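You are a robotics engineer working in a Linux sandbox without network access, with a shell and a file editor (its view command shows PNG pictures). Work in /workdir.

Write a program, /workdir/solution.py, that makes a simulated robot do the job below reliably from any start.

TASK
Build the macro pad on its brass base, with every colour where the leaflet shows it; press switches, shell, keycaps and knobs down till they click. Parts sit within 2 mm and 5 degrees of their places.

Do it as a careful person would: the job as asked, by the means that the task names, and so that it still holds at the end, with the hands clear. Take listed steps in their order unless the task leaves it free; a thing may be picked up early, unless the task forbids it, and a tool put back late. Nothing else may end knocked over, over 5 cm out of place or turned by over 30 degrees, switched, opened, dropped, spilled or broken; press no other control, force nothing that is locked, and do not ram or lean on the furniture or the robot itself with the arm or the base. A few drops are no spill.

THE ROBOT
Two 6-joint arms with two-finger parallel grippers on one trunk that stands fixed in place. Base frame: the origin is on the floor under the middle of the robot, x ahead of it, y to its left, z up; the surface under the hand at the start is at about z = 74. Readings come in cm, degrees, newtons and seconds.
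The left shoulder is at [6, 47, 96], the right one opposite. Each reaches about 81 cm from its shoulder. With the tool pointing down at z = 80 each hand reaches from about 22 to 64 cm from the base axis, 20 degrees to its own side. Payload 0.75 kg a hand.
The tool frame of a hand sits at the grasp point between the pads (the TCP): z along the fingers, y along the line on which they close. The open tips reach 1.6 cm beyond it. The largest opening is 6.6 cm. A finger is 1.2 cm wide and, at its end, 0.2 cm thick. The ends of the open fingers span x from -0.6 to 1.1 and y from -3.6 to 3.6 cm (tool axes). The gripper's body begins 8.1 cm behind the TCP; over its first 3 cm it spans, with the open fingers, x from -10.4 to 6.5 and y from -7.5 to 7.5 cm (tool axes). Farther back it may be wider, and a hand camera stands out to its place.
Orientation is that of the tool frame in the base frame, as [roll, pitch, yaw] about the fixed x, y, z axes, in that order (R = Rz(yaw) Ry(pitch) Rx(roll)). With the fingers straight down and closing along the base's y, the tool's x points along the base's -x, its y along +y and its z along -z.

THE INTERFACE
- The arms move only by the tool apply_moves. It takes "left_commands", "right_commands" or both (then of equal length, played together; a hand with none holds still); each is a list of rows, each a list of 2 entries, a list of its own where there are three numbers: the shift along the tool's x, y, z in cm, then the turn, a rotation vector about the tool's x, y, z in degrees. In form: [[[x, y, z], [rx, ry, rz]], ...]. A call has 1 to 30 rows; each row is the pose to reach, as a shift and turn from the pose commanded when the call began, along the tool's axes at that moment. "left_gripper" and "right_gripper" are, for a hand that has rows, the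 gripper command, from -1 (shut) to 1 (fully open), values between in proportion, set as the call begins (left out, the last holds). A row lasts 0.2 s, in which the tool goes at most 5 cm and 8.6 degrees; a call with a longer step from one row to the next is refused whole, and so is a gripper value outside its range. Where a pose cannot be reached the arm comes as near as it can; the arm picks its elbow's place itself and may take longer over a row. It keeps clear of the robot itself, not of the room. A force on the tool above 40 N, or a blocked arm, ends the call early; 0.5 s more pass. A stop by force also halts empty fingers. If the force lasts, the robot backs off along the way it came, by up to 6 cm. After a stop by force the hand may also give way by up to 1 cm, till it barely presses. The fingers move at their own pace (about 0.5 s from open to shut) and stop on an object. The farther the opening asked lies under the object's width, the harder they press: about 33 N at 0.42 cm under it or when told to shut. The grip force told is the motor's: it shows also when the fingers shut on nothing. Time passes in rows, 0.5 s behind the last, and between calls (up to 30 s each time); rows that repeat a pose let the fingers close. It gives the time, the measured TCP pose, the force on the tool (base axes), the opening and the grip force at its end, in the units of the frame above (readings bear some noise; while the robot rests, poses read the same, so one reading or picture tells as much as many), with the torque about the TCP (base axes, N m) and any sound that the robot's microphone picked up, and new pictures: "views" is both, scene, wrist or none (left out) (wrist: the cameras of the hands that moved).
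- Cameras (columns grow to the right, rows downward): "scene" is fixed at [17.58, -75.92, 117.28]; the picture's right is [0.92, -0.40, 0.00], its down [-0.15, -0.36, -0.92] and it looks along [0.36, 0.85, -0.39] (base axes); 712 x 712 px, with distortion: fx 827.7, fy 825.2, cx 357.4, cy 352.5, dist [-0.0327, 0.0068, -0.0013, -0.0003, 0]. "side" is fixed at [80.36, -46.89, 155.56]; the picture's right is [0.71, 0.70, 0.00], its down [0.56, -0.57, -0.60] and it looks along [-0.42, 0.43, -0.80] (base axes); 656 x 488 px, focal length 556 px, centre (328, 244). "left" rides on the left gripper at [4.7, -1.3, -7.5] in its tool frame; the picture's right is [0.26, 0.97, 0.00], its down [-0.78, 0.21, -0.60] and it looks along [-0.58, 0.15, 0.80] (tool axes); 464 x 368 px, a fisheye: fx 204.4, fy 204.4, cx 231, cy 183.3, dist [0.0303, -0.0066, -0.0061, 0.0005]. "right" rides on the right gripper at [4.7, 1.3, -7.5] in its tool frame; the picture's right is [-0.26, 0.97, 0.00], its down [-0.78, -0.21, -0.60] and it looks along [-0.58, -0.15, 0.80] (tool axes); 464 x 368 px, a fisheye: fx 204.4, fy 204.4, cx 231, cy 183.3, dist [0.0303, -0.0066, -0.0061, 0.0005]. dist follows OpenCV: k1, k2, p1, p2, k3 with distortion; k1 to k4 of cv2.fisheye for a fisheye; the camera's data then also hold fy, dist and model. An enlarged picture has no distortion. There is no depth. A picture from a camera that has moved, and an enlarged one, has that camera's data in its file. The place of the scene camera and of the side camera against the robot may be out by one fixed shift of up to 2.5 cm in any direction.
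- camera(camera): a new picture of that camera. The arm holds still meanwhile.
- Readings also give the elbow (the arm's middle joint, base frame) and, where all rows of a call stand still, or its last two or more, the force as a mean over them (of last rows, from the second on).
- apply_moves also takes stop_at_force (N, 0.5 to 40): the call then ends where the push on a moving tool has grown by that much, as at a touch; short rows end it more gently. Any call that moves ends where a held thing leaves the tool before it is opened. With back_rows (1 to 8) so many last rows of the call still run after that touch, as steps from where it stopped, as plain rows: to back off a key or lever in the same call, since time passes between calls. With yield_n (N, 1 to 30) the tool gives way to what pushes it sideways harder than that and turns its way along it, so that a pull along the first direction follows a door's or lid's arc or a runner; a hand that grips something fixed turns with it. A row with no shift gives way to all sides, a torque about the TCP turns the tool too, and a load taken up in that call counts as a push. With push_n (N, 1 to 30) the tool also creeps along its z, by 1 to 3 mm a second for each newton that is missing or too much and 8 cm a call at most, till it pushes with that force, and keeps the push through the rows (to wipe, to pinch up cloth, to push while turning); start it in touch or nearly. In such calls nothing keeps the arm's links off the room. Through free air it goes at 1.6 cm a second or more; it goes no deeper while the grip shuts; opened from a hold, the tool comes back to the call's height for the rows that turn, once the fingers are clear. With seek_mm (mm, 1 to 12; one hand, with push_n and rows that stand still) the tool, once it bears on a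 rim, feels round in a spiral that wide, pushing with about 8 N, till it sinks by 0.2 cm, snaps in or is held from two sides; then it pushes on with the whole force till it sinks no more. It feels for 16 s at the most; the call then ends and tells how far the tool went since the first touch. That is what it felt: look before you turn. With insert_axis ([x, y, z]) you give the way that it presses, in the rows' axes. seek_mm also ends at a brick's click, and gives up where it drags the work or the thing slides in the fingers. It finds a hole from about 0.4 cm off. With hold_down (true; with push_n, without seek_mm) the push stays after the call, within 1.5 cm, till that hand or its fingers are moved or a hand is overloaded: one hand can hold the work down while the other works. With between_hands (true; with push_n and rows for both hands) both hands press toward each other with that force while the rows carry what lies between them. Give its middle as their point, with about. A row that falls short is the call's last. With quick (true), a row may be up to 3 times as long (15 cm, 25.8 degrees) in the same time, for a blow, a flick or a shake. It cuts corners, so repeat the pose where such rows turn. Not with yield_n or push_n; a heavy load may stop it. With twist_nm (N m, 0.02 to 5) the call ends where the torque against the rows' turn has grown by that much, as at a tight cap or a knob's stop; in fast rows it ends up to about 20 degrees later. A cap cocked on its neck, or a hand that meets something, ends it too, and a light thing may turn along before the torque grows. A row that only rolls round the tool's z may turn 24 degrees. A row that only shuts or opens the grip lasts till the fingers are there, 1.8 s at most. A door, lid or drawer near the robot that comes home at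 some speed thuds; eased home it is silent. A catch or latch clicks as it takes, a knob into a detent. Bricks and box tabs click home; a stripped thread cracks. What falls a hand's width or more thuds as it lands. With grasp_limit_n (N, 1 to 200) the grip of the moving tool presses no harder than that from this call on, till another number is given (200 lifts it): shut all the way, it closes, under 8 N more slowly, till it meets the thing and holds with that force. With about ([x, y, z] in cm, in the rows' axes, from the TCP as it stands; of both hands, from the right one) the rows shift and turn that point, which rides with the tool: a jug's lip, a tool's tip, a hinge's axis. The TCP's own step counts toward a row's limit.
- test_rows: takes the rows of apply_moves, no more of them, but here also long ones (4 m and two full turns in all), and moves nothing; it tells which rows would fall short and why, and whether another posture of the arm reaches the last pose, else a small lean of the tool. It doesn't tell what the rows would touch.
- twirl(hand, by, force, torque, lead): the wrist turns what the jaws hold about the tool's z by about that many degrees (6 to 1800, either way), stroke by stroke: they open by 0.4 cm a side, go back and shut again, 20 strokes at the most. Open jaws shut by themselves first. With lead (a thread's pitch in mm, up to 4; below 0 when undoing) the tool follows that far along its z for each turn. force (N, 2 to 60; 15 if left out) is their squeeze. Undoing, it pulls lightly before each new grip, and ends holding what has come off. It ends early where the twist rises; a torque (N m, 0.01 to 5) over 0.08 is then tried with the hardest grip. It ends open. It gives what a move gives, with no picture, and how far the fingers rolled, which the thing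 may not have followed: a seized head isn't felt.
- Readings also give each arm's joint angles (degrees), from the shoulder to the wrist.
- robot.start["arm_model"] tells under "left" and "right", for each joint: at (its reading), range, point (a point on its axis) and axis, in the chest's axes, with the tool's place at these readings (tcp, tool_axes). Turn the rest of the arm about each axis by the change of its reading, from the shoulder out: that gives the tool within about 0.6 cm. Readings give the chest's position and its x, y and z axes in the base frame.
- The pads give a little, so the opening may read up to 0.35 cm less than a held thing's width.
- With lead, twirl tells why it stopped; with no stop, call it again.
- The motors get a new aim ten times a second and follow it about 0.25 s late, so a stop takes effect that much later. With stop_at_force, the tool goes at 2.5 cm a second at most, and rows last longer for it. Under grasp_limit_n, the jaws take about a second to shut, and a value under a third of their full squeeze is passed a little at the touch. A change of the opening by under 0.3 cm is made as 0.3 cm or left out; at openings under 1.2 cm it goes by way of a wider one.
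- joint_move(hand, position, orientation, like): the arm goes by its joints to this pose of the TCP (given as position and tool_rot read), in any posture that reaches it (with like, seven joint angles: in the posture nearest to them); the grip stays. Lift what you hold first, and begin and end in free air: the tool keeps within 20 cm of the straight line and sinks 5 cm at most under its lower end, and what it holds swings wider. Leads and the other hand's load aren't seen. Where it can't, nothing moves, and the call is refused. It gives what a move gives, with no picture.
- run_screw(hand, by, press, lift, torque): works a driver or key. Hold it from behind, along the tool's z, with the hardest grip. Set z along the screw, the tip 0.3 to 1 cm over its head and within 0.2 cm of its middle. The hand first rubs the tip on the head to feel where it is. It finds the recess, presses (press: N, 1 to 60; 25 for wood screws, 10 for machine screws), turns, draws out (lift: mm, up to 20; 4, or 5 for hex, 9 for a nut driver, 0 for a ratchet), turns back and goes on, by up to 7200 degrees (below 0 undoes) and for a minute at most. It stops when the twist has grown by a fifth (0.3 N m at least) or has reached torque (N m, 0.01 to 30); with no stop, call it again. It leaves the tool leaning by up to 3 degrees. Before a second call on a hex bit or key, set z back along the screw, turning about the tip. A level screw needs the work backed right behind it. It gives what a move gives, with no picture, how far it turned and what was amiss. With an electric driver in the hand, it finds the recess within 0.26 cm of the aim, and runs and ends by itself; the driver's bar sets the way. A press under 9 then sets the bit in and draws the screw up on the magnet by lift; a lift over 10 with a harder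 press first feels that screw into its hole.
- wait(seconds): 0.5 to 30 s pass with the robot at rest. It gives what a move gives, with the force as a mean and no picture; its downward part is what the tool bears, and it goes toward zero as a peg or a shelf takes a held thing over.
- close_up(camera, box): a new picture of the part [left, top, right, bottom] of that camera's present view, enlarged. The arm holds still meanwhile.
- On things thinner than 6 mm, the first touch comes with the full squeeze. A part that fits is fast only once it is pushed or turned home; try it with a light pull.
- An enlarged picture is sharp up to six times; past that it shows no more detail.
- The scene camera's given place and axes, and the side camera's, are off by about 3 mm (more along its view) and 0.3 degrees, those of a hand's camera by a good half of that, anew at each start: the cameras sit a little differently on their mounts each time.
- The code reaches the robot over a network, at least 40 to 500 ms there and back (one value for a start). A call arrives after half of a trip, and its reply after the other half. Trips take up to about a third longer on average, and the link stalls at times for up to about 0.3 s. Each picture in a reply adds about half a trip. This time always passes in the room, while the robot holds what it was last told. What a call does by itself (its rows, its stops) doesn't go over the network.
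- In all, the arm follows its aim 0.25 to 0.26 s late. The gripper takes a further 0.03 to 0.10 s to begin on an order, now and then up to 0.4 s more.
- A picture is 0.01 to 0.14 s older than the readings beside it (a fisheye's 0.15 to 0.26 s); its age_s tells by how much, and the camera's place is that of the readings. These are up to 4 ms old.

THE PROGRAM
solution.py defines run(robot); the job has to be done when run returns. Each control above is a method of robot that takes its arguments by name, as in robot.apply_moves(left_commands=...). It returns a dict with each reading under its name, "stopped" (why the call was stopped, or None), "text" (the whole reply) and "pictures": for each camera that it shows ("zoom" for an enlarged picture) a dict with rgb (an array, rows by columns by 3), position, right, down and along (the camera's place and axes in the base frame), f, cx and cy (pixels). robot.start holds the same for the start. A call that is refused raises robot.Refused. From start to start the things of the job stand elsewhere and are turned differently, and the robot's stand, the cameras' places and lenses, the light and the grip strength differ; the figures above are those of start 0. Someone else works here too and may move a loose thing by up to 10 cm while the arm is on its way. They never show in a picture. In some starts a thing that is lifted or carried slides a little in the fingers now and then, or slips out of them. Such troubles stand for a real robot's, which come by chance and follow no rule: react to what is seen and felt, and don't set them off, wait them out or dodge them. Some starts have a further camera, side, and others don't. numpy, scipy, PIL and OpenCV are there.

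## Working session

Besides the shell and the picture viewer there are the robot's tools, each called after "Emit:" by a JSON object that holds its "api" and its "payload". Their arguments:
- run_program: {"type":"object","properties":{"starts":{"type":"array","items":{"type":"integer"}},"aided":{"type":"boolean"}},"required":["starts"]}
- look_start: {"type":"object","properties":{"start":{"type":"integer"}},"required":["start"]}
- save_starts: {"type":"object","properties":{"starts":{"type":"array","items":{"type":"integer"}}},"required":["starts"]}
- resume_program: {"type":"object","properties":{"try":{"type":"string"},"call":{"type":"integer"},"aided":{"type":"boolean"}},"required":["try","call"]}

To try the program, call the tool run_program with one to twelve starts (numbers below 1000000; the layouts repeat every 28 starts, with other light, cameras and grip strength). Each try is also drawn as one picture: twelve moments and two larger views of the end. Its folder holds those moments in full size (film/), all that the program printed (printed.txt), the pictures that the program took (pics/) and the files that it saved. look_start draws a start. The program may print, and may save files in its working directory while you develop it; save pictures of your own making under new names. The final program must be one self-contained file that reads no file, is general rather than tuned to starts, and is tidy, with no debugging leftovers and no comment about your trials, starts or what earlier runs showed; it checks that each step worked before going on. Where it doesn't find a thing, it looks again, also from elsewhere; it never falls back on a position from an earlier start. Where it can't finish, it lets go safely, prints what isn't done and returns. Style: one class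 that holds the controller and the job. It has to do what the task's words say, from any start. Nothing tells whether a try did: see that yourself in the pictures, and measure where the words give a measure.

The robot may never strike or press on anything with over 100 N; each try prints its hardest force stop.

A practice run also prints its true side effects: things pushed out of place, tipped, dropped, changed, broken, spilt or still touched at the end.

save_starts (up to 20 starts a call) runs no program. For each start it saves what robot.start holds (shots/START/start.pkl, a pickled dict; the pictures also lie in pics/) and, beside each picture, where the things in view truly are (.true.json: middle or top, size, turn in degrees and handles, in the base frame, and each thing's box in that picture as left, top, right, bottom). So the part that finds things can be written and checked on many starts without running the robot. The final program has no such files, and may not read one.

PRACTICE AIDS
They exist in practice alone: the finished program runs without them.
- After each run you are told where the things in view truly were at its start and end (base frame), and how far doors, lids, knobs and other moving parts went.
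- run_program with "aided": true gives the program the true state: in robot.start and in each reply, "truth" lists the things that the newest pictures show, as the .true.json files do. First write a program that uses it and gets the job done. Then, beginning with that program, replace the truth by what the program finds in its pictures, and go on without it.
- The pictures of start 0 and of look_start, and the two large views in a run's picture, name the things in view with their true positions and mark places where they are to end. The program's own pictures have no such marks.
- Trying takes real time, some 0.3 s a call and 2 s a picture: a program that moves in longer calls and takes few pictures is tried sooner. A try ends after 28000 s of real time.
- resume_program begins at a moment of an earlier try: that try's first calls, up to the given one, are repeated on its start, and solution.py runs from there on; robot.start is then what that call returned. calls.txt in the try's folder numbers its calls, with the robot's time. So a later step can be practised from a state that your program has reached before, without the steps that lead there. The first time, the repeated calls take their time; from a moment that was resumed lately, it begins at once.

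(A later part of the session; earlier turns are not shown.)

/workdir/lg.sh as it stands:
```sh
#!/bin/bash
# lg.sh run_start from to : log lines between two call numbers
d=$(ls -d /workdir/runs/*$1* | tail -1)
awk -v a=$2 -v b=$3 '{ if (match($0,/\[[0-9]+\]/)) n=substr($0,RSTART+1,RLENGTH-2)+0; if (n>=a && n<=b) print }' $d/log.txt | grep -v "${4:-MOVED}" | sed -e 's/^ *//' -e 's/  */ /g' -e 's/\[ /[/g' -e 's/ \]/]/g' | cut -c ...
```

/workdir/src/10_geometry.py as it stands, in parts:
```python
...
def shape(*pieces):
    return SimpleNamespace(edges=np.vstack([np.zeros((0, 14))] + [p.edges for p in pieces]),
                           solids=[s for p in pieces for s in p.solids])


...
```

Emit:
{"api": "run_program", "payload": {"starts": [262,263,265,266,267,268,269,270,271,272,273,274], "aided": true}}

```text
start 262: the program ran to its end; ended at 1611 s after 1065 calls; force stops 0; side effects: none; picture: runs/051_start262/film.png
truly, at the start (base frame, cm): green pad board middle [55.0, 21.5, 76.4], turned -90.0 degrees; silver pad plate middle [63.1, 21.5, 75.4], turned -90.0 degrees; cream pad shell middle [45.6, 20.9, 76.1], turned -112.0 degrees; teal pad switch middle [56.1, -35.8, 75.8], turned -91.0 degrees; orange pad switch middle [56.4, -23.2, 75.8], turned -91.0 degrees; purple pad switch middle [56.1, -40.0, 75.8], turned -91.0 degrees; pink pad switch middle [56.3, -27.4, 75.8], turned -91.0 degrees; white pad switch middle [56.2, -31.6, 75.8], turned -91.0 degrees; red pad keycap middle [51.3, -27.1, 75.0], turned -91.0 degrees; yellow pad keycap middle [51.0, -40.3, 75.0], turned -91.0 degrees; green pad keycap middle [51.2, -31.5, 75.0], turned -91.0 degrees; blue pad keycap middle [51.4, -22.7, 75.0], turned -91.0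 degrees; grey pad keycap middle [51.1, -35.9, 75.0], turned -91.0 degrees; gold pad knob middle [46.2, -34.8, 75.1], turned -91.0 degrees; silver pad knob middle [46.3, -27.8, 75.1], turned -91.0 degrees; brass pad base middle [49.0, -5.0, 75.1], turned -90.0 degrees
truly, at the end (base frame, cm): green pad board middle [48.8, -4.7, 76.7], turned -86.0 degrees; silver pad plate middle [48.8, -4.7, 76.0], turned -86.0 degrees; cream pad shell middle [48.8, -4.6, 75.9], turned -87.0 degrees; teal pad switch middle [48.4, 1.7, 76.3], turned -86.0 degrees; orange pad switch middle [48.5, -0.2, 76.3], turned -86.0 degrees; purple pad switch middle [48.7, -2.1, 76.3], turned -86.0 degrees; pink pad switch middle [48.8, -4.0, 76.3], turned -86.0 degrees; white pad switch middle [48.9, -5.9, 76.3], turned -86.0 degrees; red pad keycap middle [48.4, 1.7, 77.3], turned -87.0 degrees; yellow pad keycap middle [48.5, -0.2, 77.3], turned -87.0 degrees; green pad keycap middle [48.7, -2.1, 77.3], turned -87.0 degrees; blue pad keycap middle [48.8, -4.0, 77.3], turned -87.0 degrees; grey pad keycap middle [48.9, -5.9, 77.3], turned -87.0 degrees; gold pad knob middle [49.1, -8.6, 77.6], turned -87.0 degrees; silver pad knob middle [49.2, -11.4, 77.6], turned -87.0 degrees; black key parts tray middle [51.0, -31.5, 74.7], turned -92.0 degrees
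Try 1: the purple switch doesn't sit in the fingers as it should.
Try 1: the pink switch doesn't slide into its place.
Try 2: the pink switch doesn't slide into its place.
The macro pad is built.

start 263: the program ran to its end; ended at 1687 s after 1033 calls; force stops 0; side effects: none; picture: runs/051_start263/film.png
truly, at the start (base frame, cm): green pad board middle [55.1, 38.7, 76.5], turned -82.0 degrees; silver pad plate middle [62.8, 41.8, 75.4], turned -91.0 degrees; cream pad shell middle [46.6, 42.2, 76.0], turned -91.0 degrees; teal pad switch middle [54.8, -17.7, 75.8], turned -96.0 degrees; orange pad switch middle [56.1, -5.1, 75.8], turned -96.0 degrees; purple pad switch middle [54.4, -21.8, 75.8], turned -96.0 degrees; pink pad switch middle [55.7, -9.3, 75.8], turned -96.0 degrees; white pad switch middle [55.2, -13.5, 75.8], turned -96.0 degrees; red pad keycap middle [50.7, -8.6, 75.0], turned -96.0 degrees; yellow pad keycap middle [49.3, -21.7, 75.0], turned -96.0 degrees; green pad keycap middle [50.3, -13.0, 75.0], turned -96.0 degrees; blue pad keycap middle [51.2, -4.2, 75.0], turned -96.0 degrees; grey pad keycap middle [49.8, -17.3, 75.0], turned -96.0 degrees; gold pad knob middle [44.9, -15.9, 75.1], turned -96.0 degrees; silver pad knob middle [45.6, -9.0, 75.1], turned -96.0 degrees; black key parts tray middle [50.3, -13.0, 74.7], turned -96.0 degrees
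truly, at the end (base frame, cm): green pad board middle [49.1, 15.0, 76.7], turned -91.0 degrees; silver pad plate middle [49.1, 15.0, 76.0], turned -91.0 degrees; cream pad shell middle [49.0, 15.0, 75.9], turned -91.0 degrees; teal pad switch middle [49.1, 21.4, 76.3], turned -91.0 degrees; orange pad switch middle [49.1, 19.5, 76.3], turned -91.0 degrees; purple pad switch middle [49.1, 17.6, 76.3], turned -91.0 degrees; pink pad switch middle [49.1, 15.7, 76.3], turned -91.0 degrees; white pad switch middle [49.0, 13.8, 76.3], turned -91.0 degrees; red pad keycap middle [49.1, 21.4, 77.3], turned -91.0 degrees; yellow pad keycap middle [49.1, 19.5, 77.3], turned -91.0 degrees; green pad keycap middle [49.1, 17.6, 77.3], turned -91.0 degrees; blue pad keycap middle [49.1, 15.7, 77.3], turned -91.0 degrees; grey pad keycap middle [49.0, 13.8, 77.3], turned -90.0 degrees; gold pad knob middle [49.0, 11.1, 77.6], turned -92.0 degrees; silver pad knob middle [49.0, 8.3, 77.6], turned -92.0 degrees; teal t-shirt middle [37.9, -58.6, 78.6], its own corners (two of the hem, then the upper outer ends) [[47.7, -62.9, 74.2], [44.5, -61.0, 74.1], [47.6, -54.6, 77.0], [47.5, -56.0, 74.4]], the middle of its top edge [32.0, -56.5, 81.9], 12% lying open
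The macro pad is built.

start 265: the program ran to its end; ended at 2003 s after 1426 calls; force stops 0; side effects: none; picture: runs/051_start265/film.png
truly, at the start (base frame, cm): green pad board middle [55.0, 21.5, 76.4], turned -90.0 degrees; silver pad plate middle [63.1, 21.5, 75.4], turned -90.0 degrees; cream pad shell middle [46.9, 21.5, 76.0], turned -90.0 degrees; teal pad switch middle [56.5, -35.7, 75.8], turned -90.0 degrees; orange pad switch middle [56.5, -23.1, 75.8], turned -90.0 degrees; purple pad switch middle [56.5, -39.9, 75.8], turned -90.0 degrees; pink pad switch middle [56.5, -27.3, 75.8], turned -90.0 degrees; white pad switch middle [56.5, -31.5, 75.8], turned -90.0 degrees; red pad keycap middle [51.5, -27.1, 75.0], turned -90.0 degrees; yellow pad keycap middle [51.5, -40.3, 75.0], turned -90.0 degrees; green pad keycap middle [51.5, -31.5, 75.0], turned -90.0 degrees; blue pad keycap middle [51.5, -22.7, 75.0], turned -90.0 degrees; grey pad keycap middle [51.5, -35.9, 75.0], turned -90.0 degrees; gold pad knob middle [46.5, -35.0, 75.1], turned -90.0 degrees; silver pad knob middle [46.5, -28.0, 75.1], turned -90.0 degrees; brass pad base middle [49.0, -5.0, 75.1], turned -90.0 degrees
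truly, at the end (base frame, cm): green pad board middle [49.8, -5.2, 76.7], turned -86.0 degrees; silver pad plate middle [49.8, -5.2, 76.0], turned -86.0 degrees; cream pad shell middle [49.8, -5.2, 75.9], turned -86.0 degrees; teal pad switch middle [49.3, 1.2, 76.3], turned -86.0 degrees; orange pad switch middle [49.5, -0.7, 76.3], turned -86.0 degrees; purple pad switch middle [49.6, -2.6, 76.3], turned -86.0 degrees; pink pad switch middle [49.7, -4.5, 76.3], turned -86.0 degrees; white pad switch middle [49.9, -6.4, 76.3], turned -86.0 degrees; red pad keycap middle [49.3, 1.2, 77.3], turned -86.0 degrees; yellow pad keycap middle [51.1, -40.3, 75.0], turned -90.0 degrees; green pad keycap middle [51.3, -31.5, 75.0], turned -90.0 degrees; blue pad keycap middle [51.4, -22.7, 75.0], turned -90.0 degrees; grey pad keycap middle [51.3, -35.9, 75.0], turned -90.0 degrees; gold pad knob middle [46.3, -35.0, 75.1], turned -90.0 degrees; silver pad knob middle [46.3, -28.0, 75.1], turned -90.0 degrees; black key parts tray middle [51.3, -31.5, 74.7], turned -90.0 degrees
Try 1: the purple switch doesn't slide into its place.
Try 2: the purple switch doesn't slide into its place.
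Try 1: the brass base isn't where it was.
Try 1: the brass base isn't where it was.
Try 2: the brass base isn't where it was.
Try 3: the brass base isn't where it was.
Try 4: the brass base isn't where it was.
Try 5: the brass base isn't where it was.
Try 6: the brass base isn't where it was.
Try 1: the brass base isn't where it was.
Try 2: the brass base isn't where it was.
Try 3: the brass base isn't where it was.
Not done: fitting the yellow keycap, fitting the green keycap, fitting the blue keycap, fitting the grey keycap, fitting the gold knob, fitting the silver knob.

start 266: the program ran to its end; ended at 1740 s after 1051 calls; force stops 0; side effects: none; picture: runs/051_start266/film.png
truly, at the start (base frame, cm): green pad board middle [60.0, 26.5, 76.4], turned -90.0 degrees; silver pad plate middle [68.1, 26.5, 75.4], turned -90.0 degrees; cream pad shell middle [51.9, 26.5, 76.0], turned -90.0 degrees; teal pad switch middle [60.3, -32.1, 75.8], turned -92.0 degrees; orange pad switch middle [60.6, -19.5, 75.8], turned -92.0 degrees; purple pad switch middle [60.2, -36.3, 75.8], turned -92.0 degrees; pink pad switch middle [60.5, -23.7, 75.8], turned -92.0 degrees; white pad switch middle [60.4, -27.9, 75.8], turned -92.0 degrees; red pad keycap middle [55.5, -23.3, 75.0], turned -92.0 degrees; yellow pad keycap middle [55.1, -36.5, 75.0], turned -92.0 degrees; green pad keycap middle [55.4, -27.7, 75.0], turned -92.0 degrees; blue pad keycap middle [55.6, -18.9, 75.0], turned -92.0 degrees; grey pad keycap middle [55.3, -32.1, 75.0], turned -92.0 degrees; gold pad knob middle [50.3, -31.1, 75.1], turned -92.0 degrees; silver pad knob middle [50.5, -24.1, 75.1], turned -92.0 degrees; brass pad base middle [54.0, 0.0, 75.1], turned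 -90.0 degrees
truly, at the end (base frame, cm): green pad board middle [53.3, -0.4, 76.7], turned -93.0 degrees; silver pad plate middle [53.3, -0.4, 76.0], turned -93.0 degrees; cream pad shell middle [53.3, -0.4, 75.9], turned -93.0 degrees; teal pad switch middle [53.6, 6.0, 76.3], turned -93.0 degrees; orange pad switch middle [53.6, 4.1, 76.3], turned -93.0 degrees; purple pad switch middle [53.5, 2.2, 76.3], turned -93.0 degrees; pink pad switch middle [53.4, 0.3, 76.3], turned -92.0 degrees; white pad switch middle [53.3, -1.6, 76.3], turned -93.0 degrees; red pad keycap middle [53.6, 6.0, 77.3], turned -93.0 degrees; yellow pad keycap middle [53.6, 4.1, 77.3], turned -93.0 degrees; green pad keycap middle [53.5, 2.2, 77.3], turned -93.0 degrees; blue pad keycap middle [53.4, 0.3, 77.3], turned -93.0 degrees; grey pad keycap middle [53.3, -1.6, 77.3], turned -93.0 degrees; gold pad knob middle [53.1, -4.3, 77.6], turned -93.0 degrees; silver pad knob middle [53.0, -7.1, 77.6], turned -94.0 degrees; black key parts tray middle [55.2, -28.2, 74.7], turned -90.0 degrees
The macro pad is built.

start 267: the program ran to its end; ended at 1933 s after 1078 calls; force stops 0; side effects: none; picture: runs/051_start267/film.png
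truly, at the start (base frame, cm): green pad board middle [55.0, 36.5, 76.4], turned -90.0 degrees; silver pad plate middle [63.1, 36.5, 75.4], turned -90.0 degrees; cream pad shell middle [46.9, 36.5, 76.0], turned -90.0 degrees; teal pad switch middle [56.5, -20.7, 75.8], turned -90.0 degrees; orange pad switch middle [56.5, -8.1, 75.8], turned -90.0 degrees; purple pad switch middle [56.5, -24.9, 75.8], turned -90.0 degrees; pink pad switch middle [56.5, -12.3, 75.8], turned -90.0 degrees; white pad switch middle [56.5, -16.5, 75.8], turned -90.0 degrees; red pad keycap middle [51.5, -12.1, 75.0], turned -90.0 degrees; yellow pad keycap middle [51.5, -25.3, 75.0], turned -90.0 degrees; green pad keycap middle [51.5, -16.5, 75.0], turned -90.0 degrees; blue pad keycap middle [51.5, -7.7, 75.0], turned -90.0 degrees; grey pad keycap middle [51.5, -20.9, 75.0], turned -90.0 degrees; gold pad knob middle [46.5, -20.0, 75.1], turned -90.0 degrees; silver pad knob middle [46.5, -13.0, 75.1], turned -90.0 degrees; brass pad base middle [49.0, 10.0, 75.1], turned -90.0 degrees
truly, at the end (base frame, cm): green pad board middle [48.8, 9.9, 76.7], turned -93.0 degrees; silver pad plate middle [48.8, 9.9, 76.0], turned -93.0 degrees; cream pad shell middle [48.8, 9.9, 75.9], turned -93.0 degrees; teal pad switch middle [49.1, 16.3, 76.3], turned -93.0 degrees; orange pad switch middle [49.0, 14.4, 76.3], turned -93.0 degrees; purple pad switch middle [48.9, 12.5, 76.3], turned -93.0 degrees; pink pad switch middle [48.9, 10.6, 76.3], turned -93.0 degrees; white pad switch middle [48.8, 8.7, 76.3], turned -93.0 degrees; red pad keycap middle [49.1, 16.3, 77.3], turned -94.0 degrees; yellow pad keycap middle [49.0, 14.4, 77.3], turned -94.0 degrees; green pad keycap middle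 [48.9, 12.5, 77.3], turned -94.0 degrees; blue pad keycap middle [48.9, 10.6, 77.3], turned -94.0 degrees; grey pad keycap middle [48.8, 8.7, 77.3], turned -93.0 degrees; gold pad knob middle [48.6, 6.0, 77.6], turned -94.0 degrees; silver pad knob middle [48.5, 3.2, 77.6], turned -94.0 degrees; black case parts tray middle [52.4, 36.5, 74.7], turned -91.0 degrees
The macro pad is built.

start 268: the program ran to its end; ended at 1544 s after 1078 calls; force stops 0; side effects: none; picture: runs/051_start268/film.png
truly, at the start (base frame, cm): green pad board middle [60.0, 31.5, 76.4], turned -90.0 degrees; silver pad plate middle [68.1, 31.5, 75.4], turned -90.0 degrees; cream pad shell middle [51.9, 31.5, 76.0], turned -90.0 degrees; teal pad switch middle [61.5, -25.7, 75.8], turned -90.0 degrees; orange pad switch middle [61.5, -13.1, 75.8], turned -90.0 degrees; purple pad switch middle [61.5, -29.9, 75.8], turned -90.0 degrees; pink pad switch middle [61.5, -17.3, 75.8], turned -90.0 degrees; white pad switch middle [61.5, -21.5, 75.8], turned -90.0 degrees; red pad keycap middle [56.5, -17.1, 75.0], turned -90.0 degrees; yellow pad keycap middle [56.5, -30.3, 75.0], turned -90.0 degrees; green pad keycap middle [56.5, -21.5, 75.0], turned -90.0 degrees; blue pad keycap middle [56.5, -12.7, 75.0], turned -90.0 degrees; grey pad keycap middle [56.5, -25.9, 75.0], turned -90.0 degrees; gold pad knob middle [51.5, -25.0, 75.1], turned -90.0 degrees; silver pad knob middle [51.5, -18.0, 75.1], turned -90.0 degrees; brass pad base middle [54.0, 5.0, 75.1], turned -90.0 degrees
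truly, at the end (base frame, cm): green pad board middle [54.2, 4.7, 76.7], turned -93.0 degrees; silver pad plate middle [54.2, 4.7, 76.0], turned -93.0 degrees; cream pad shell middle [54.2, 4.7, 75.9], turned -93.0 degrees; teal pad switch middle [54.5, 11.1, 76.3], turned -93.0 degrees; orange pad switch middle [54.4, 9.2, 76.3], turned -93.0 degrees; purple pad switch middle [54.3, 7.3, 76.3], turned -93.0 degrees; pink pad switch middle [54.2, 5.4, 76.3], turned -93.0 degrees; white pad switch middle [54.1, 3.5, 76.3], turned -93.0 degrees; red pad keycap middle [54.5, 11.1, 77.3], turned -93.0 degrees; yellow pad keycap middle [54.4, 9.2, 77.3], turned -92.0 degrees; green pad keycap middle [54.3, 7.3, 77.3], turned -92.0 degrees; blue pad keycap middle [54.2, 5.4, 77.3], turned -93.0 degrees; grey pad keycap middle [54.1, 3.5, 77.3], turned -93.0 degrees; gold pad knob middle [54.0, 0.8, 77.6], turned -92.0 degrees; silver pad knob middle [53.8, -2.0, 77.6], turned -92.0 degrees; black key parts tray middle [56.7, -21.3, 74.7], turned -90.0 degrees
Try 1: the purple switch doesn't slide into its place.
The macro pad is built.

start 269: the program ran to its end; ended at 1727 s after 1166 calls; force stops 0; side effects: none; picture: runs/051_start269/film.png
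truly, at the start (base frame, cm): green pad board middle [60.0, 31.5, 76.4], turned -90.0 degrees; silver pad plate middle [68.1, 31.5, 75.4], turned -90.0 degrees; cream pad shell middle [51.9, 31.5, 76.0], turned -90.0 degrees; teal pad switch middle [61.0, -26.1, 75.8], turned -92.0 degrees; orange pad switch middle [61.5, -13.5, 75.8], turned -92.0 degrees; purple pad switch middle [60.8, -30.3, 75.8], turned -92.0 degrees; pink pad switch middle [61.3, -17.7, 75.8], turned -92.0 degrees; white pad switch middle [61.2, -21.9, 75.8], turned -92.0 degrees; red pad keycap middle [56.3, -17.3, 75.0], turned -92.0 degrees; yellow pad keycap middle [55.8, -30.5, 75.0], turned -92.0 degrees; green pad keycap middle [56.2, -21.7, 75.0], turned -92.0 degrees; blue pad keycap middle [56.5, -12.9, 75.0], turned -92.0 degrees; grey pad keycap middle [56.0, -26.1, 75.0], turned -92.0 degrees; gold pad knob middle [51.0, -25.0, 75.1], turned -92.0 degrees; silver pad knob middle [51.3, -18.0, 75.1], turned -92.0 degrees; black key parts tray middle [56.2, -21.7, 74.7], turned -92.0 degrees
truly, at the end (base frame, cm): green pad board middle [53.5, 4.5, 76.7], turned -92.0 degrees; silver pad plate middle [53.5, 4.5, 76.0], turned -92.0 degrees; cream pad shell middle [53.5, 4.6, 75.9], turned -92.0 degrees; teal pad switch middle [53.8, 10.9, 76.3], turned -92.0 degrees; orange pad switch middle [53.7, 9.0, 76.3], turned -92.0 degrees; purple pad switch middle [53.6, 7.1, 76.3], turned -92.0 degrees; pink pad switch middle [53.6, 5.2, 76.3], turned -92.0 degrees; white pad switch middle [53.5, 3.3, 76.3], turned -92.0 degrees; red pad keycap middle [53.8, 10.9, 77.3], turned -92.0 degrees; yellow pad keycap middle [53.7, 9.0, 77.3], turned -93.0 degrees; green pad keycap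 middle [53.6, 7.1, 77.3], turned -93.0 degrees; blue pad keycap middle [53.6, 5.2, 77.3], turned -92.0 degrees; grey pad keycap middle [53.5, 3.3, 77.3], turned -92.0 degrees; gold pad knob middle [53.4, 0.6, 77.6], turned -94.0 degrees; silver pad knob middle [53.3, -2.2, 77.6], turned -95.0 degrees; black key parts tray middle [56.0, -22.8, 74.7], turned -89.0 degrees
Try 1: the orange switch doesn't slide into its place.
Try 1: the pink switch doesn't slide into its place.
Try 1: stopped in row 13 (right hand): the held thing left the tool; the commanded pose is now the measured one.
The macro pad is built.

start 270: the program ran to its end; ended at 1568 s after 1100 calls; force stops 1, the hardest at 40 N; side effects: none; picture: runs/051_start270/film.png
truly, at the start (base frame, cm): green pad board middle [55.0, 31.5, 76.4], turned -90.0 degrees; silver pad plate middle [63.1, 31.5, 75.4], turned -90.0 degrees; cream pad shell middle [42.4, 27.8, 76.2], turned -51.0 degrees; teal pad switch middle [56.0, -27.2, 75.8], turned -90.0 degrees; orange pad switch middle [56.0, -14.6, 75.8], turned -90.0 degrees; purple pad switch middle [56.0, -31.4, 75.8], turned -90.0 degrees; pink pad switch middle [56.0, -18.8, 75.8], turned -90.0 degrees; white pad switch middle [56.0, -23.0, 75.8], turned -90.0 degrees; red pad keycap middle [51.0, -18.6, 75.0], turned -90.0 degrees; yellow pad keycap middle [51.0, -31.8, 75.0], turned -90.0 degrees; green pad keycap middle [51.0, -23.0, 75.0], turned -90.0 degrees; blue pad keycap middle [51.0, -14.2, 75.0], turned -90.0 degrees; grey pad keycap middle [51.0, -27.4, 75.0], turned -90.0 degrees; gold pad knob middle [46.0, -26.5, 75.1], turned -90.0 degrees; silver pad knob middle [46.0, -19.5, 75.1], turned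 -90.0 degrees; black key parts tray middle [51.0, -23.0, 74.7], turned -90.0 degrees
truly, at the end (base frame, cm): green pad board middle [48.8, 4.8, 76.7], turned -92.0 degrees; silver pad plate middle [48.8, 4.8, 76.0], turned -92.0 degrees; cream pad shell middle [48.8, 4.8, 75.9], turned -92.0 degrees; teal pad switch middle [49.0, 11.2, 76.3], turned -92.0 degrees; orange pad switch middle [48.9, 9.3, 76.3], turned -92.0 degrees; purple pad switch middle [48.8, 7.4, 76.3], turned -92.0 degrees; pink pad switch middle [48.8, 5.5, 76.3], turned -92.0 degrees; white pad switch middle [48.7, 3.6, 76.3], turned -92.0 degrees; red pad keycap middle [49.0, 11.2, 77.3], turned -93.0 degrees; yellow pad keycap middle [48.9, 9.3, 77.3], turned -93.0 degrees; green pad keycap middle [48.8, 7.4, 77.3], turned -93.0 degrees; blue pad keycap middle [48.8, 5.5, 77.3], turned -93.0 degrees; grey pad keycap middle [48.7, 3.6, 77.3], turned -92.0 degrees; gold pad knob middle [48.6, 0.9, 77.6], turned -92.0 degrees; silver pad knob middle [48.5, -1.9, 77.6], turned -92.0 degrees; black key parts tray middle [50.5, -23.6, 74.7], turned -91.0 degrees
Try 1: stopped in row 1 (right hand): the force on the tool passed its limit at 40 N (the readings are from after the stop); the commanded pose is now the measured one.
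The macro pad is built.

start 271: the program ran to its end; ended at 1559 s after 1048 calls; force stops 0; side effects: none; picture: runs/051_start271/film.png
truly, at the start (base frame, cm): green pad board middle [59.5, 27.9, 76.4], turned -90.0 degrees; silver pad plate middle [67.6, 27.8, 75.4], turned -90.0 degrees; cream pad shell middle [47.9, 27.3, 76.2], turned -105.0 degrees; teal pad switch middle [61.5, -30.7, 75.8], turned -90.0 degrees; orange pad switch middle [61.5, -18.1, 75.8], turned -90.0 degrees; purple pad switch middle [61.5, -34.9, 75.8], turned -90.0 degrees; pink pad switch middle [61.5, -22.3, 75.8], turned -90.0 degrees; white pad switch middle [61.5, -26.5, 75.8], turned -90.0 degrees; red pad keycap middle [56.5, -22.1, 75.0], turned -90.0 degrees; yellow pad keycap middle [56.5, -35.3, 75.0], turned -90.0 degrees; green pad keycap middle [56.5, -26.5, 75.0], turned -90.0 degrees; blue pad keycap middle [56.5, -17.7, 75.0], turned -90.0 degrees; grey pad keycap middle [56.5, -30.9, 75.0], turned -90.0 degrees; gold pad knob middle [51.5, -30.0, 75.1], turned -90.0 degrees; silver pad knob middle [51.5, -23.0, 75.1], turned -90.0 degrees; brass pad base middle [54.0, 0.0, 75.1], turned -90.0 degrees
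truly, at the end (base frame, cm): green pad board middle [53.5, -0.6, 76.7], turned -93.0 degrees; silver pad plate middle [53.5, -0.6, 76.0], turned -93.0 degrees; cream pad shell middle [53.5, -0.6, 75.9], turned -93.0 degrees; teal pad switch middle [53.9, 5.8, 76.3], turned -93.0 degrees; orange pad switch middle [53.8, 3.9, 76.3], turned -94.0 degrees; purple pad switch middle [53.6, 2.0, 76.3], turned -93.0 degrees; pink pad switch middle [53.5, 0.1, 76.3], turned -93.0 degrees; white pad switch middle [53.4, -1.8, 76.3], turned -93.0 degrees; red pad keycap middle [53.9, 5.8, 77.3], turned -94.0 degrees; yellow pad keycap middle [53.8, 3.9, 77.3], turned -94.0 degrees; green pad keycap middle [53.6, 2.0, 77.3], turned -93.0 degrees; blue pad keycap middle [53.5, 0.1, 77.3], turned -94.0 degrees; grey pad keycap middle [53.4, -1.8, 77.3], turned -93.0 degrees; gold pad knob middle [53.3, -4.5, 77.6], turned -93.0 degrees; silver pad knob middle [53.1, -7.3, 77.6], turned -93.0 degrees; black key parts tray middle [55.8, -27.0, 74.7], turned -92.0 degrees
The macro pad is built.

start 272: the program ran to its end; ended at 1768 s after 1103 calls; force stops 0; side effects: none; picture: runs/051_start272/film.png
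truly, at the start (base frame, cm): green pad board middle [55.0, 31.5, 76.4], turned -90.0 degrees; silver pad plate middle [63.1, 31.5, 75.4], turned -90.0 degrees; cream pad shell middle [45.8, 27.3, 76.2], turned -69.0 degrees; teal pad switch middle [56.5, -25.7, 75.8], turned -90.0 degrees; orange pad switch middle [56.5, -13.1, 75.8], turned -90.0 degrees; purple pad switch middle [56.5, -29.9, 75.8], turned -90.0 degrees; pink pad switch middle [56.5, -17.3, 75.8], turned -90.0 degrees; white pad switch middle [56.5, -21.5, 75.8], turned -90.0 degrees; red pad keycap middle [51.5, -17.1, 75.0], turned -90.0 degrees; yellow pad keycap middle [51.5, -30.3, 75.0], turned -90.0 degrees; green pad keycap middle [51.5, -21.5, 75.0], turned -90.0 degrees; blue pad keycap middle [51.5, -12.7, 75.0], turned -90.0 degrees; grey pad keycap middle [51.5, -25.9, 75.0], turned -90.0 degrees; gold pad knob middle [46.5, -25.0, 75.1], turned -90.0 degrees; silver pad knob middle [46.5, -18.0, 75.1], turned -90.0 degrees; black key parts tray middle [51.5, -21.5, 74.7], turned -90.0 degrees
truly, at the end (base frame, cm): green pad board middle [48.6, 4.4, 76.7], turned -96.0 degrees; silver pad plate middle [48.6, 4.4, 76.0], turned -96.0 degrees; cream pad shell middle [48.7, 4.5, 75.9], turned -96.0 degrees; teal pad switch middle [49.3, 10.8, 76.3], turned -96.0 degrees; orange pad switch middle [49.1, 8.9, 76.3], turned -96.0 degrees; purple pad switch middle [48.9, 7.0, 76.3], turned -96.0 degrees; pink pad switch middle [48.7, 5.1, 76.3], turned -96.0 degrees; white pad switch middle [48.5, 3.2, 76.3], turned -96.0 degrees; red pad keycap middle [49.3, 10.8, 77.3], turned -96.0 degrees; yellow pad keycap middle [49.1, 8.9, 77.3], turned -96.0 degrees; green pad keycap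 middle [48.9, 7.0, 77.3], turned -96.0 degrees; blue pad keycap middle [48.7, 5.1, 77.3], turned -97.0 degrees; grey pad keycap middle [48.5, 3.2, 77.3], turned -97.0 degrees; gold pad knob middle [48.2, 0.5, 77.6], turned -71.0 degrees; silver pad knob middle [47.9, -2.2, 77.6], turned -96.0 degrees; black case parts tray middle [55.1, 30.9, 74.7], turned -93.0 degrees
Try 1: stopped in row 3 (left hand): the held thing left the tool; the commanded pose is now the measured one.
The macro pad is built.

start 273: the program ran to its end; ended at 1457 s after 991 calls; force stops 0; side effects: none; picture: runs/051_start273/film.png
truly, at the start (base frame, cm): green pad board middle [55.0, 26.5, 76.4], turned -90.0 degrees; silver pad plate middle [63.1, 26.5, 75.4], turned -90.0 degrees; cream pad shell middle [46.9, 26.5, 76.0], turned -90.0 degrees; teal pad switch middle [56.7, -30.6, 75.8], turned -88.0 degrees; orange pad switch middle [56.1, -18.0, 75.8], turned -88.0 degrees; purple pad switch middle [56.8, -34.8, 75.8], turned -88.0 degrees; pink pad switch middle [56.3, -22.2, 75.8], turned -88.0 degrees; white pad switch middle [56.5, -26.4, 75.8], turned -88.0 degrees; red pad keycap middle [51.3, -22.2, 75.0], turned -88.0 degrees; yellow pad keycap middle [51.9, -35.4, 75.0], turned -88.0 degrees; green pad keycap middle [51.5, -26.6, 75.0], turned -88.0 degrees; blue pad keycap middle [51.1, -17.8, 75.0], turned -88.0 degrees; grey pad keycap middle [51.7, -31.0, 75.0], turned -88.0 degrees; gold pad knob middle [46.6, -30.3, 75.1], turned -88.0 degrees; silver pad knob middle [46.3, -23.3, 75.1], turned -88.0 degrees; black key parts tray middle [51.5, -26.6, 74.7], turned -88.0 degrees
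truly, at the end (base frame, cm): green pad board middle [48.6, -0.6, 76.7], turned -93.0 degrees; silver pad plate middle [48.6, -0.6, 76.0], turned -93.0 degrees; cream pad shell middle [48.6, -0.6, 75.9], turned -93.0 degrees; teal pad switch middle [48.9, 5.8, 76.3], turned -93.0 degrees; orange pad switch middle [48.8, 3.9, 76.3], turned 177.0 degrees; purple pad switch middle [48.8, 2.0, 76.3], turned -93.0 degrees; pink pad switch middle [48.7, 0.1, 76.3], turned -93.0 degrees; white pad switch middle [48.6, -1.8, 76.3], turned -93.0 degrees; red pad keycap middle [48.9, 5.8, 77.3], turned -93.0 degrees; yellow pad keycap middle [48.8, 3.9, 77.3], turned -93.0 degrees; green pad keycap middle [48.8, 2.0, 77.3], turned -93.0 degrees; blue pad keycap middle [48.7, 0.1, 77.3], turned -93.0 degrees; grey pad keycap middle [48.6, -1.8, 77.3], turned -93.0 degrees; gold pad knob middle [48.5, -4.5, 77.6], turned -93.0 degrees; silver pad knob middle [48.3, -7.2, 77.6], turned -94.0 degrees; black key parts tray middle [51.4, -26.6, 74.7], turned -88.0 degrees
Try 1: the grey keycap isn't where it was.
The macro pad is built.

start 274: the program ran to its end; ended at 1634 s after 1134 calls; force stops 0; side effects: none; picture: runs/051_start274/film.png
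truly, at the start (base frame, cm): green pad board middle [59.7, 33.2, 76.4], turned -91.0 degrees; silver pad plate middle [67.8, 33.0, 75.4], turned -91.0 degrees; cream pad shell middle [51.6, 33.4, 76.0], turned -91.0 degrees; teal pad switch middle [60.5, -26.4, 75.8], turned -90.0 degrees; orange pad switch middle [60.5, -13.8, 75.8], turned -90.0 degrees; purple pad switch middle [60.4, -30.6, 75.8], turned -90.0 degrees; pink pad switch middle [60.5, -18.0, 75.8], turned -90.0 degrees; white pad switch middle [60.5, -22.2, 75.8], turned -90.0 degrees; red pad keycap middle [55.5, -17.8, 75.0], turned -90.0 degrees; yellow pad keycap middle [55.4, -31.0, 75.0], turned -90.0 degrees; green pad keycap middle [55.5, -22.2, 75.0], turned -90.0 degrees; blue pad keycap middle [55.5, -13.4, 75.0], turned -90.0 degrees; grey pad keycap middle [55.5, -26.6, 75.0], turned -90.0 degrees; gold pad knob middle [50.5, -25.7, 75.1], turned -90.0 degrees; silver pad knob middle [50.5, -18.7, 75.1], turned -90.0 degrees; brass pad base middle [54.0, 5.0, 75.1], turned -90.0 degrees
truly, at the end (base frame, cm): green pad board middle [54.1, 4.5, 76.7], turned -92.0 degrees; silver pad plate middle [54.1, 4.5, 76.0], turned -92.0 degrees; cream pad shell middle [54.2, 4.5, 75.9], turned -91.0 degrees; teal pad switch middle [54.3, 10.9, 76.3], turned 178.0 degrees; orange pad switch middle [54.3, 9.0, 76.3], turned -92.0 degrees; purple pad switch middle [54.2, 7.1, 76.3], turned -91.0 degrees; pink pad switch middle [54.2, 5.2, 76.3], turned -92.0 degrees; white pad switch middle [54.1, 3.3, 76.3], turned -92.0 degrees; red pad keycap middle [54.3, 10.9, 77.3], turned -92.0 degrees; yellow pad keycap middle [54.3, 9.0, 77.3], turned 178.0 degrees; green pad keycap middle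 [54.2, 7.1, 77.3], turned -92.0 degrees; blue pad keycap middle [54.2, 5.2, 77.3], turned -92.0 degrees; grey pad keycap middle [54.1, 3.3, 77.3], turned -93.0 degrees; gold pad knob middle [54.0, 0.6, 77.6], turned -91.0 degrees; silver pad knob middle [54.0, -2.2, 77.6], turned -92.0 degrees; black key parts tray middle [55.8, -21.3, 74.7], turned -94.0 degrees
Try 1: stopped in row 10 (right hand): the held thing left the tool; the commanded pose is now the measured one.
Try 2: the yellow keycap isn't where it was.
The macro pad is built.
```

```bash
cd /workdir; grep -n "TROUBLE\|STOPPED\|== assemble" runs/051_start265/log.txt | cut -c1-130 | sed -n 5,40p; grep "brass base" runs/051_start265/log.txt | grep " v[0-9]" | sed -e 's/^ *//' -e 's/  */ /g' | awk '{ for(i=1;i<=NF;i++) if ($i ~ /^e-?[0-9]+$/) printf "%s:%s%s ", $2, $(i-1), ($NF=="NO"?"!":"") }' | fold -w 200
```

```text
288:== assemble purple switch: call 404 t 524
323:    [453] TROUBLE in insert: the purple switch doesn't slide into its place 
325:== assemble purple switch: call 455 t 603
350:    [495] TROUBLE in insert: the purple switch doesn't slide into its place 
356:== assemble purple switch: call 512 t 691
403:== assemble pink switch: call 574 t 791
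446:== assemble white switch: call 635 t 881
490:== assemble cream shell: call 700 t 985
535:== assemble red keycap: call 791 t 1119
541:    [796] TROUBLE in ready_pad: the brass base isn't where it was 
543:== assemble red keycap: call 796 t 1132
654:== assemble yellow keycap: call 969 t 1361
672:    [988] TROUBLE in insert: the brass base isn't where it was 
674:== assemble yellow keycap: call 988 t 1392
691:    [1004] TROUBLE in insert: the brass base isn't where it was 
697:== assemble yellow keycap: call 1020 t 1447
775:    [1119] TROUBLE in ready_pad: the brass base isn't where it was 
777:== assemble yellow keycap: call 1119 t 1570
851:    [1212] TROUBLE in ready_pad: the brass base isn't where it was 
853:== assemble yellow keycap: call 1212 t 1677
866:    [1224] TROUBLE in ready_pad: the brass base isn't where it was 
868:== assemble yellow keycap: call 1224 t 1692
942:    [1318] TROUBLE in ready_pad: the brass base isn't where it was 
977:      [1358] TROUBLE in seize: the brass base isn't where it was 
988:      [1370] TROUBLE in seize: the brass base isn't where it was 
1002:      [1389] TROUBLE in seize: the brass base isn't where it was 
v1:0.69 v65:0.67 v66:0.67 v67:0.60 v68:0.68 v69:0.68 v70:0.67 v71:0.67 v72:0.63 v73:0.63 v79:0.63 v80:0.63 v82:0.00! v83:0.64 v99:0.76 v100:0.76 v102:0.00! v103:0.69 v106:0.65 v107:0.65 v108:0.64 v109
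:0.65 v115:0.62 v116:0.62 v118:0.62 v120:0.56 v128:0.61 v129:0.63 v131:0.59 v133:0.47! v141:0.63 v142:0.63 v144:0.59 v146:0.60 v148:0.60 v150:0.61 v151:0.61 v153:0.60 v155:0.61 v157:0.58 v164:0.60 v16
5:0.61 v167:0.57 v169:0.58 v171:0.52 v179:0.59 v180:0.60 v182:0.57 v184:0.54 v186:0.53 v197:0.60 v198:0.61 v200:0.57 v202:0.53 v205:0.59 v206:0.59 v207:0.60 v208:0.60 v214:0.63 v215:0.63 v217:0.00! v2
18:0.64 v221:0.49! v222:0.50! v223:0.11! v224:0.09! v225:0.08! v226:0.08! v227:0.17! v228:0.09! v229:0.08! v230:0.14! v231:0.09! v232:0.09! v233:0.11! v234:0.07! v235:0.18! v236:0.09! v237:0.09! v238:
0.08! v239:0.12! v240:0.12! v241:0.08! v242:0.09! v243:0.07! v244:0.05! v245:0.10! v246:0.10! v247:0.08! v248:0.14! v249:0.19! v250:0.08! v251:0.13! v252:0.19! v253:0.14! v254:0.14! v255:0.10! v256:0.
16! v257:0.07! v258:0.06! v259:0.18! v260:0.16! v261:0.19! v262:0.16! v263:0.14! v264:0.07! v265:0.10! v266:0.09! v267:0.08! v268:0.07! v269:0.17! v270:0.16! v271:0.21! v272:0.12! v273:0.21! v274:0.13
! v275:0.63 v276:0.53 v277:0.53 v278:0.56 v279:0.56 v285:0.59 v286:0.59 v288:0.57 v289:0.49! v297:0.47! v298:0.49! v299:0.11! v300:0.56 v301:0.52 v302:0.52 v303:0.55 v304:0.55 v306:0.50! v307:0.51 v30
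9:0.11! v310:0.11! v311:0.10! v312:0.08! v313:0.14! v314:0.15! v315:0.09! v316:0.10! v317:0.11! v318:0.10! v319:0.09! v320:0.08! v321:0.18! v322:0.09! v323:0.09! v324:0.07! v325:0.12! v326:0.08! v327:
0.11! v328:0.09! v329:0.11! v330:0.08! v331:0.10! v332:0.09! v333:0.08! v334:0.15! v335:0.19! v336:0.08! v337:0.12! v338:0.20! v339:0.15! v340:0.15! v341:0.10! v342:0.23! v343:0.16! v344:0.07! v345:0.
18! v346:0.18! v347:0.18! v348:0.16! v349:0.15! v350:0.11! v351:0.07! v352:0.12! v353:0.08! v354:0.17! v355:0.08! v356:0.16! v357:0.21! v358:0.18! v359:0.22! v360:0.24! v361:0.63 v362:0.49! v363:0.49!
 v364:0.18! v365:0.08! v366:0.10! v367:0.12! v368:0.16! v369:0.13! v370:0.09! v371:0.15! v372:0.11! v373:0.09! v374:0.09! v375:0.10! v376:0.18! v377:0.09! v378:0.09! v379:0.08! v380:0.12! v381:0.13! v
382:0.08! v383:0.09! v384:0.10! v385:0.09! v386:0.10! v387:0.13! v388:0.09! v389:0.20! v390:0.08! v391:0.15! v392:0.12! v393:0.21! v394:0.17! v395:0.15! v396:0.10! v397:0.16! v398:0.22! v399:0.07! v40
0:0.18! v401:0.18! v402:0.18! v403:0.15! v404:0.15! v405:0.11! v406:0.07! v407:0.09! v408:0.08! v409:0.08! v410:0.17! v411:0.16! v412:0.19! v413:0.18! v414:0.21! v415:0.24! v416:0.64 v417:0.50! v418:0
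.50! v419:0.19! v420:0.55 v421:0.52 v422:0.53 v423:0.47! v424:0.48! v425:0.12! v426:0.08! v427:0.11! v428:0.10! v429:0.09! v430:0.11! v431:0.10! v432:0.07! v433:0.16! v434:0.15! v435:0.08! v436:0.09! 
v437:0.12! v438:0.12! v439:0.09! v440:0.07! v441:0.18! v442:0.09! v443:0.08! v444:0.08! v445:0.09! v446:0.09! v447:0.10! v448:0.10! v449:0.09! v450:0.14! v451:0.19! v452:0.08! v453:0.10! v454:0.16! v4
55:0.11! v456:0.07! v457:0.11! v458:0.19! v459:0.16! v460:0.09! v461:0.18! v462:0.18! v463:0.17! v464:0.15! v465:0.14! v466:0.07! v467:0.06! v468:0.10! v469:0.08! v470:0.16! v471:0.08! v472:0.17! v473
:0.11! v474:0.19! v475:0.22! v476:0.14! v477:0.62 v478:0.49! v479:0.48! v487:0.64 v488:0.46! v489:0.46! v490:0.62 v491:0.46! v492:0.46! v493:0.61 v494:0.50 v495:0.50! v496:0.48! v497:0.61 v498:0.54 v4
99:0.54 v500:0.51 v501:0.54 v502:0.55 
```

```bash
cd /workdir; python3 - <<'E'
import cv2,numpy as np
ims=[cv2.imread(f'runs/051_start265/v{n:03d}_m.jpg') for n in (221,297,133)]
w=max(i.shape[1] for i in ims)
cv2.imwrite('tmp/a.png',np.vstack([np.pad(i,((0,0),(0,w-i.shape[1]),(0,0))) for i in ims]))
print([i.shape for i in ims])
E
./lg.sh 051_start265 791 812 | cut -c1-150
```

```text
[(464, 928, 3), (464, 928, 3), (464, 928, 3)]
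[791] v219 measure cream shell [27.8 -2.45 75.12 0.24 0.18 -92.6] d [0.01 0.01 -0.01 -0.86 -0.14 0.03] 0.78 e452 0.2s 
[791] v220 measure cream shell [27.8 -2.45 75.12 0.24 0.18 -92.6] d [0. -0. -0. -0. -0. -0.] 0.78 e452 0.8s 
err [0.4 -0.75 -0.08 -0.6] tilt 0.3/0 hand [0.69 -0.47 -0.49 0.96 1.02 -0.88]
SITS True [0. 0. 0.1 0.] 0
== assemble red keycap: call 791 t 1119
[791] > assemble red keycap
[791] > lies_ready right red keycap
[791] > ready_pad right
[796] v221 measure brass base [27.82 -2.37 74.1 -0.17 -0.17 -93.] d [0.02 0.06 0.09 -0.14 -0.16 -0.4] 0.49 e343 0.5s NO
[796] v222 measure brass base [27.84 -2.37 74.1 -0.32 -0.56 -93.03] d [0.02 -0. 0.01 -0.15 -0.39 -0.02] 0.50 e350 2.1s NO
[796] TROUBLE in ready_pad: the brass base isn't where it was 
[796] > recover
== assemble red keycap: call 796 t 1132
[796] > assemble red keycap
[796] > lies_ready right red keycap
[796] > ready_pad right
[796] > look_out right [27.8 -2.42 74.]
[800] v223 confirm brass base [21.92 -0.41 74.05 0.09 0.04 -93.06] d [0.34 -0.15 0.05 0.09 0.04 -1.46] 0.11 e-76 0.3s NO
[801] v224 confirm brass base [22.14 3.71 74.07 0.02 -0.04 -92.97] d [0.29 -0.08 0.07 0.02 -0.04 -1.37] 0.09 e-96 0.4s NO
[802] v225 confirm brass base [30.64 15.95 74.02 0.12 0.02 -90.94] d [-0.14 -0.29 0.02 0.12 0.02 0.66] 0.08 e-158 0.5s NO
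[803] v226 confirm brass base [41.87 4.79 74. 0.01 0.03 -1.09] d [0.01 -0.08 0. 0.01 0.03 -1.09] 0.08 e-170 0.5s NO
[803] > look_out right [30. -10. 74.]
[806] v227 confirm brass base [22.32 -3.23 74.01 0.01 0.14 -92.97] d [0.7 0.01 0.01 0.01 0.14 -1.37] 0.17 e-53 0.4s NO
[807] v228 confirm brass base [43.76 4.26 74.02 0.01 0.03 178.93] d [-0.03 -0.07 0.02 0. 0.03 -1.07] 0.09 e-154 0.5s NO
[808] v229 confirm brass base [47.84 4.21 73.99 0. 0.07 178.94] d [-0. -0.12 -0.01 0. 0.07 -1.06] 0.08 e-160 0.4s NO
[809] v230 confirm brass base [22.05 0.6 74.13 0.05 0.15 -93.13] d [0.44 -0.21 0.13 0.05 0.15 -1.53] 0.14 e-75 0.3s NO
[809] > look_out right [30. 6. 74.]
[812] v231 confirm brass base [30.87 17.29 73.97 -0.01 -0.04 -91.24] d [-0.21 -0.07 -0.03 -0.01 -0.04 0.36] 0.09 e-138 0.4s NO
```

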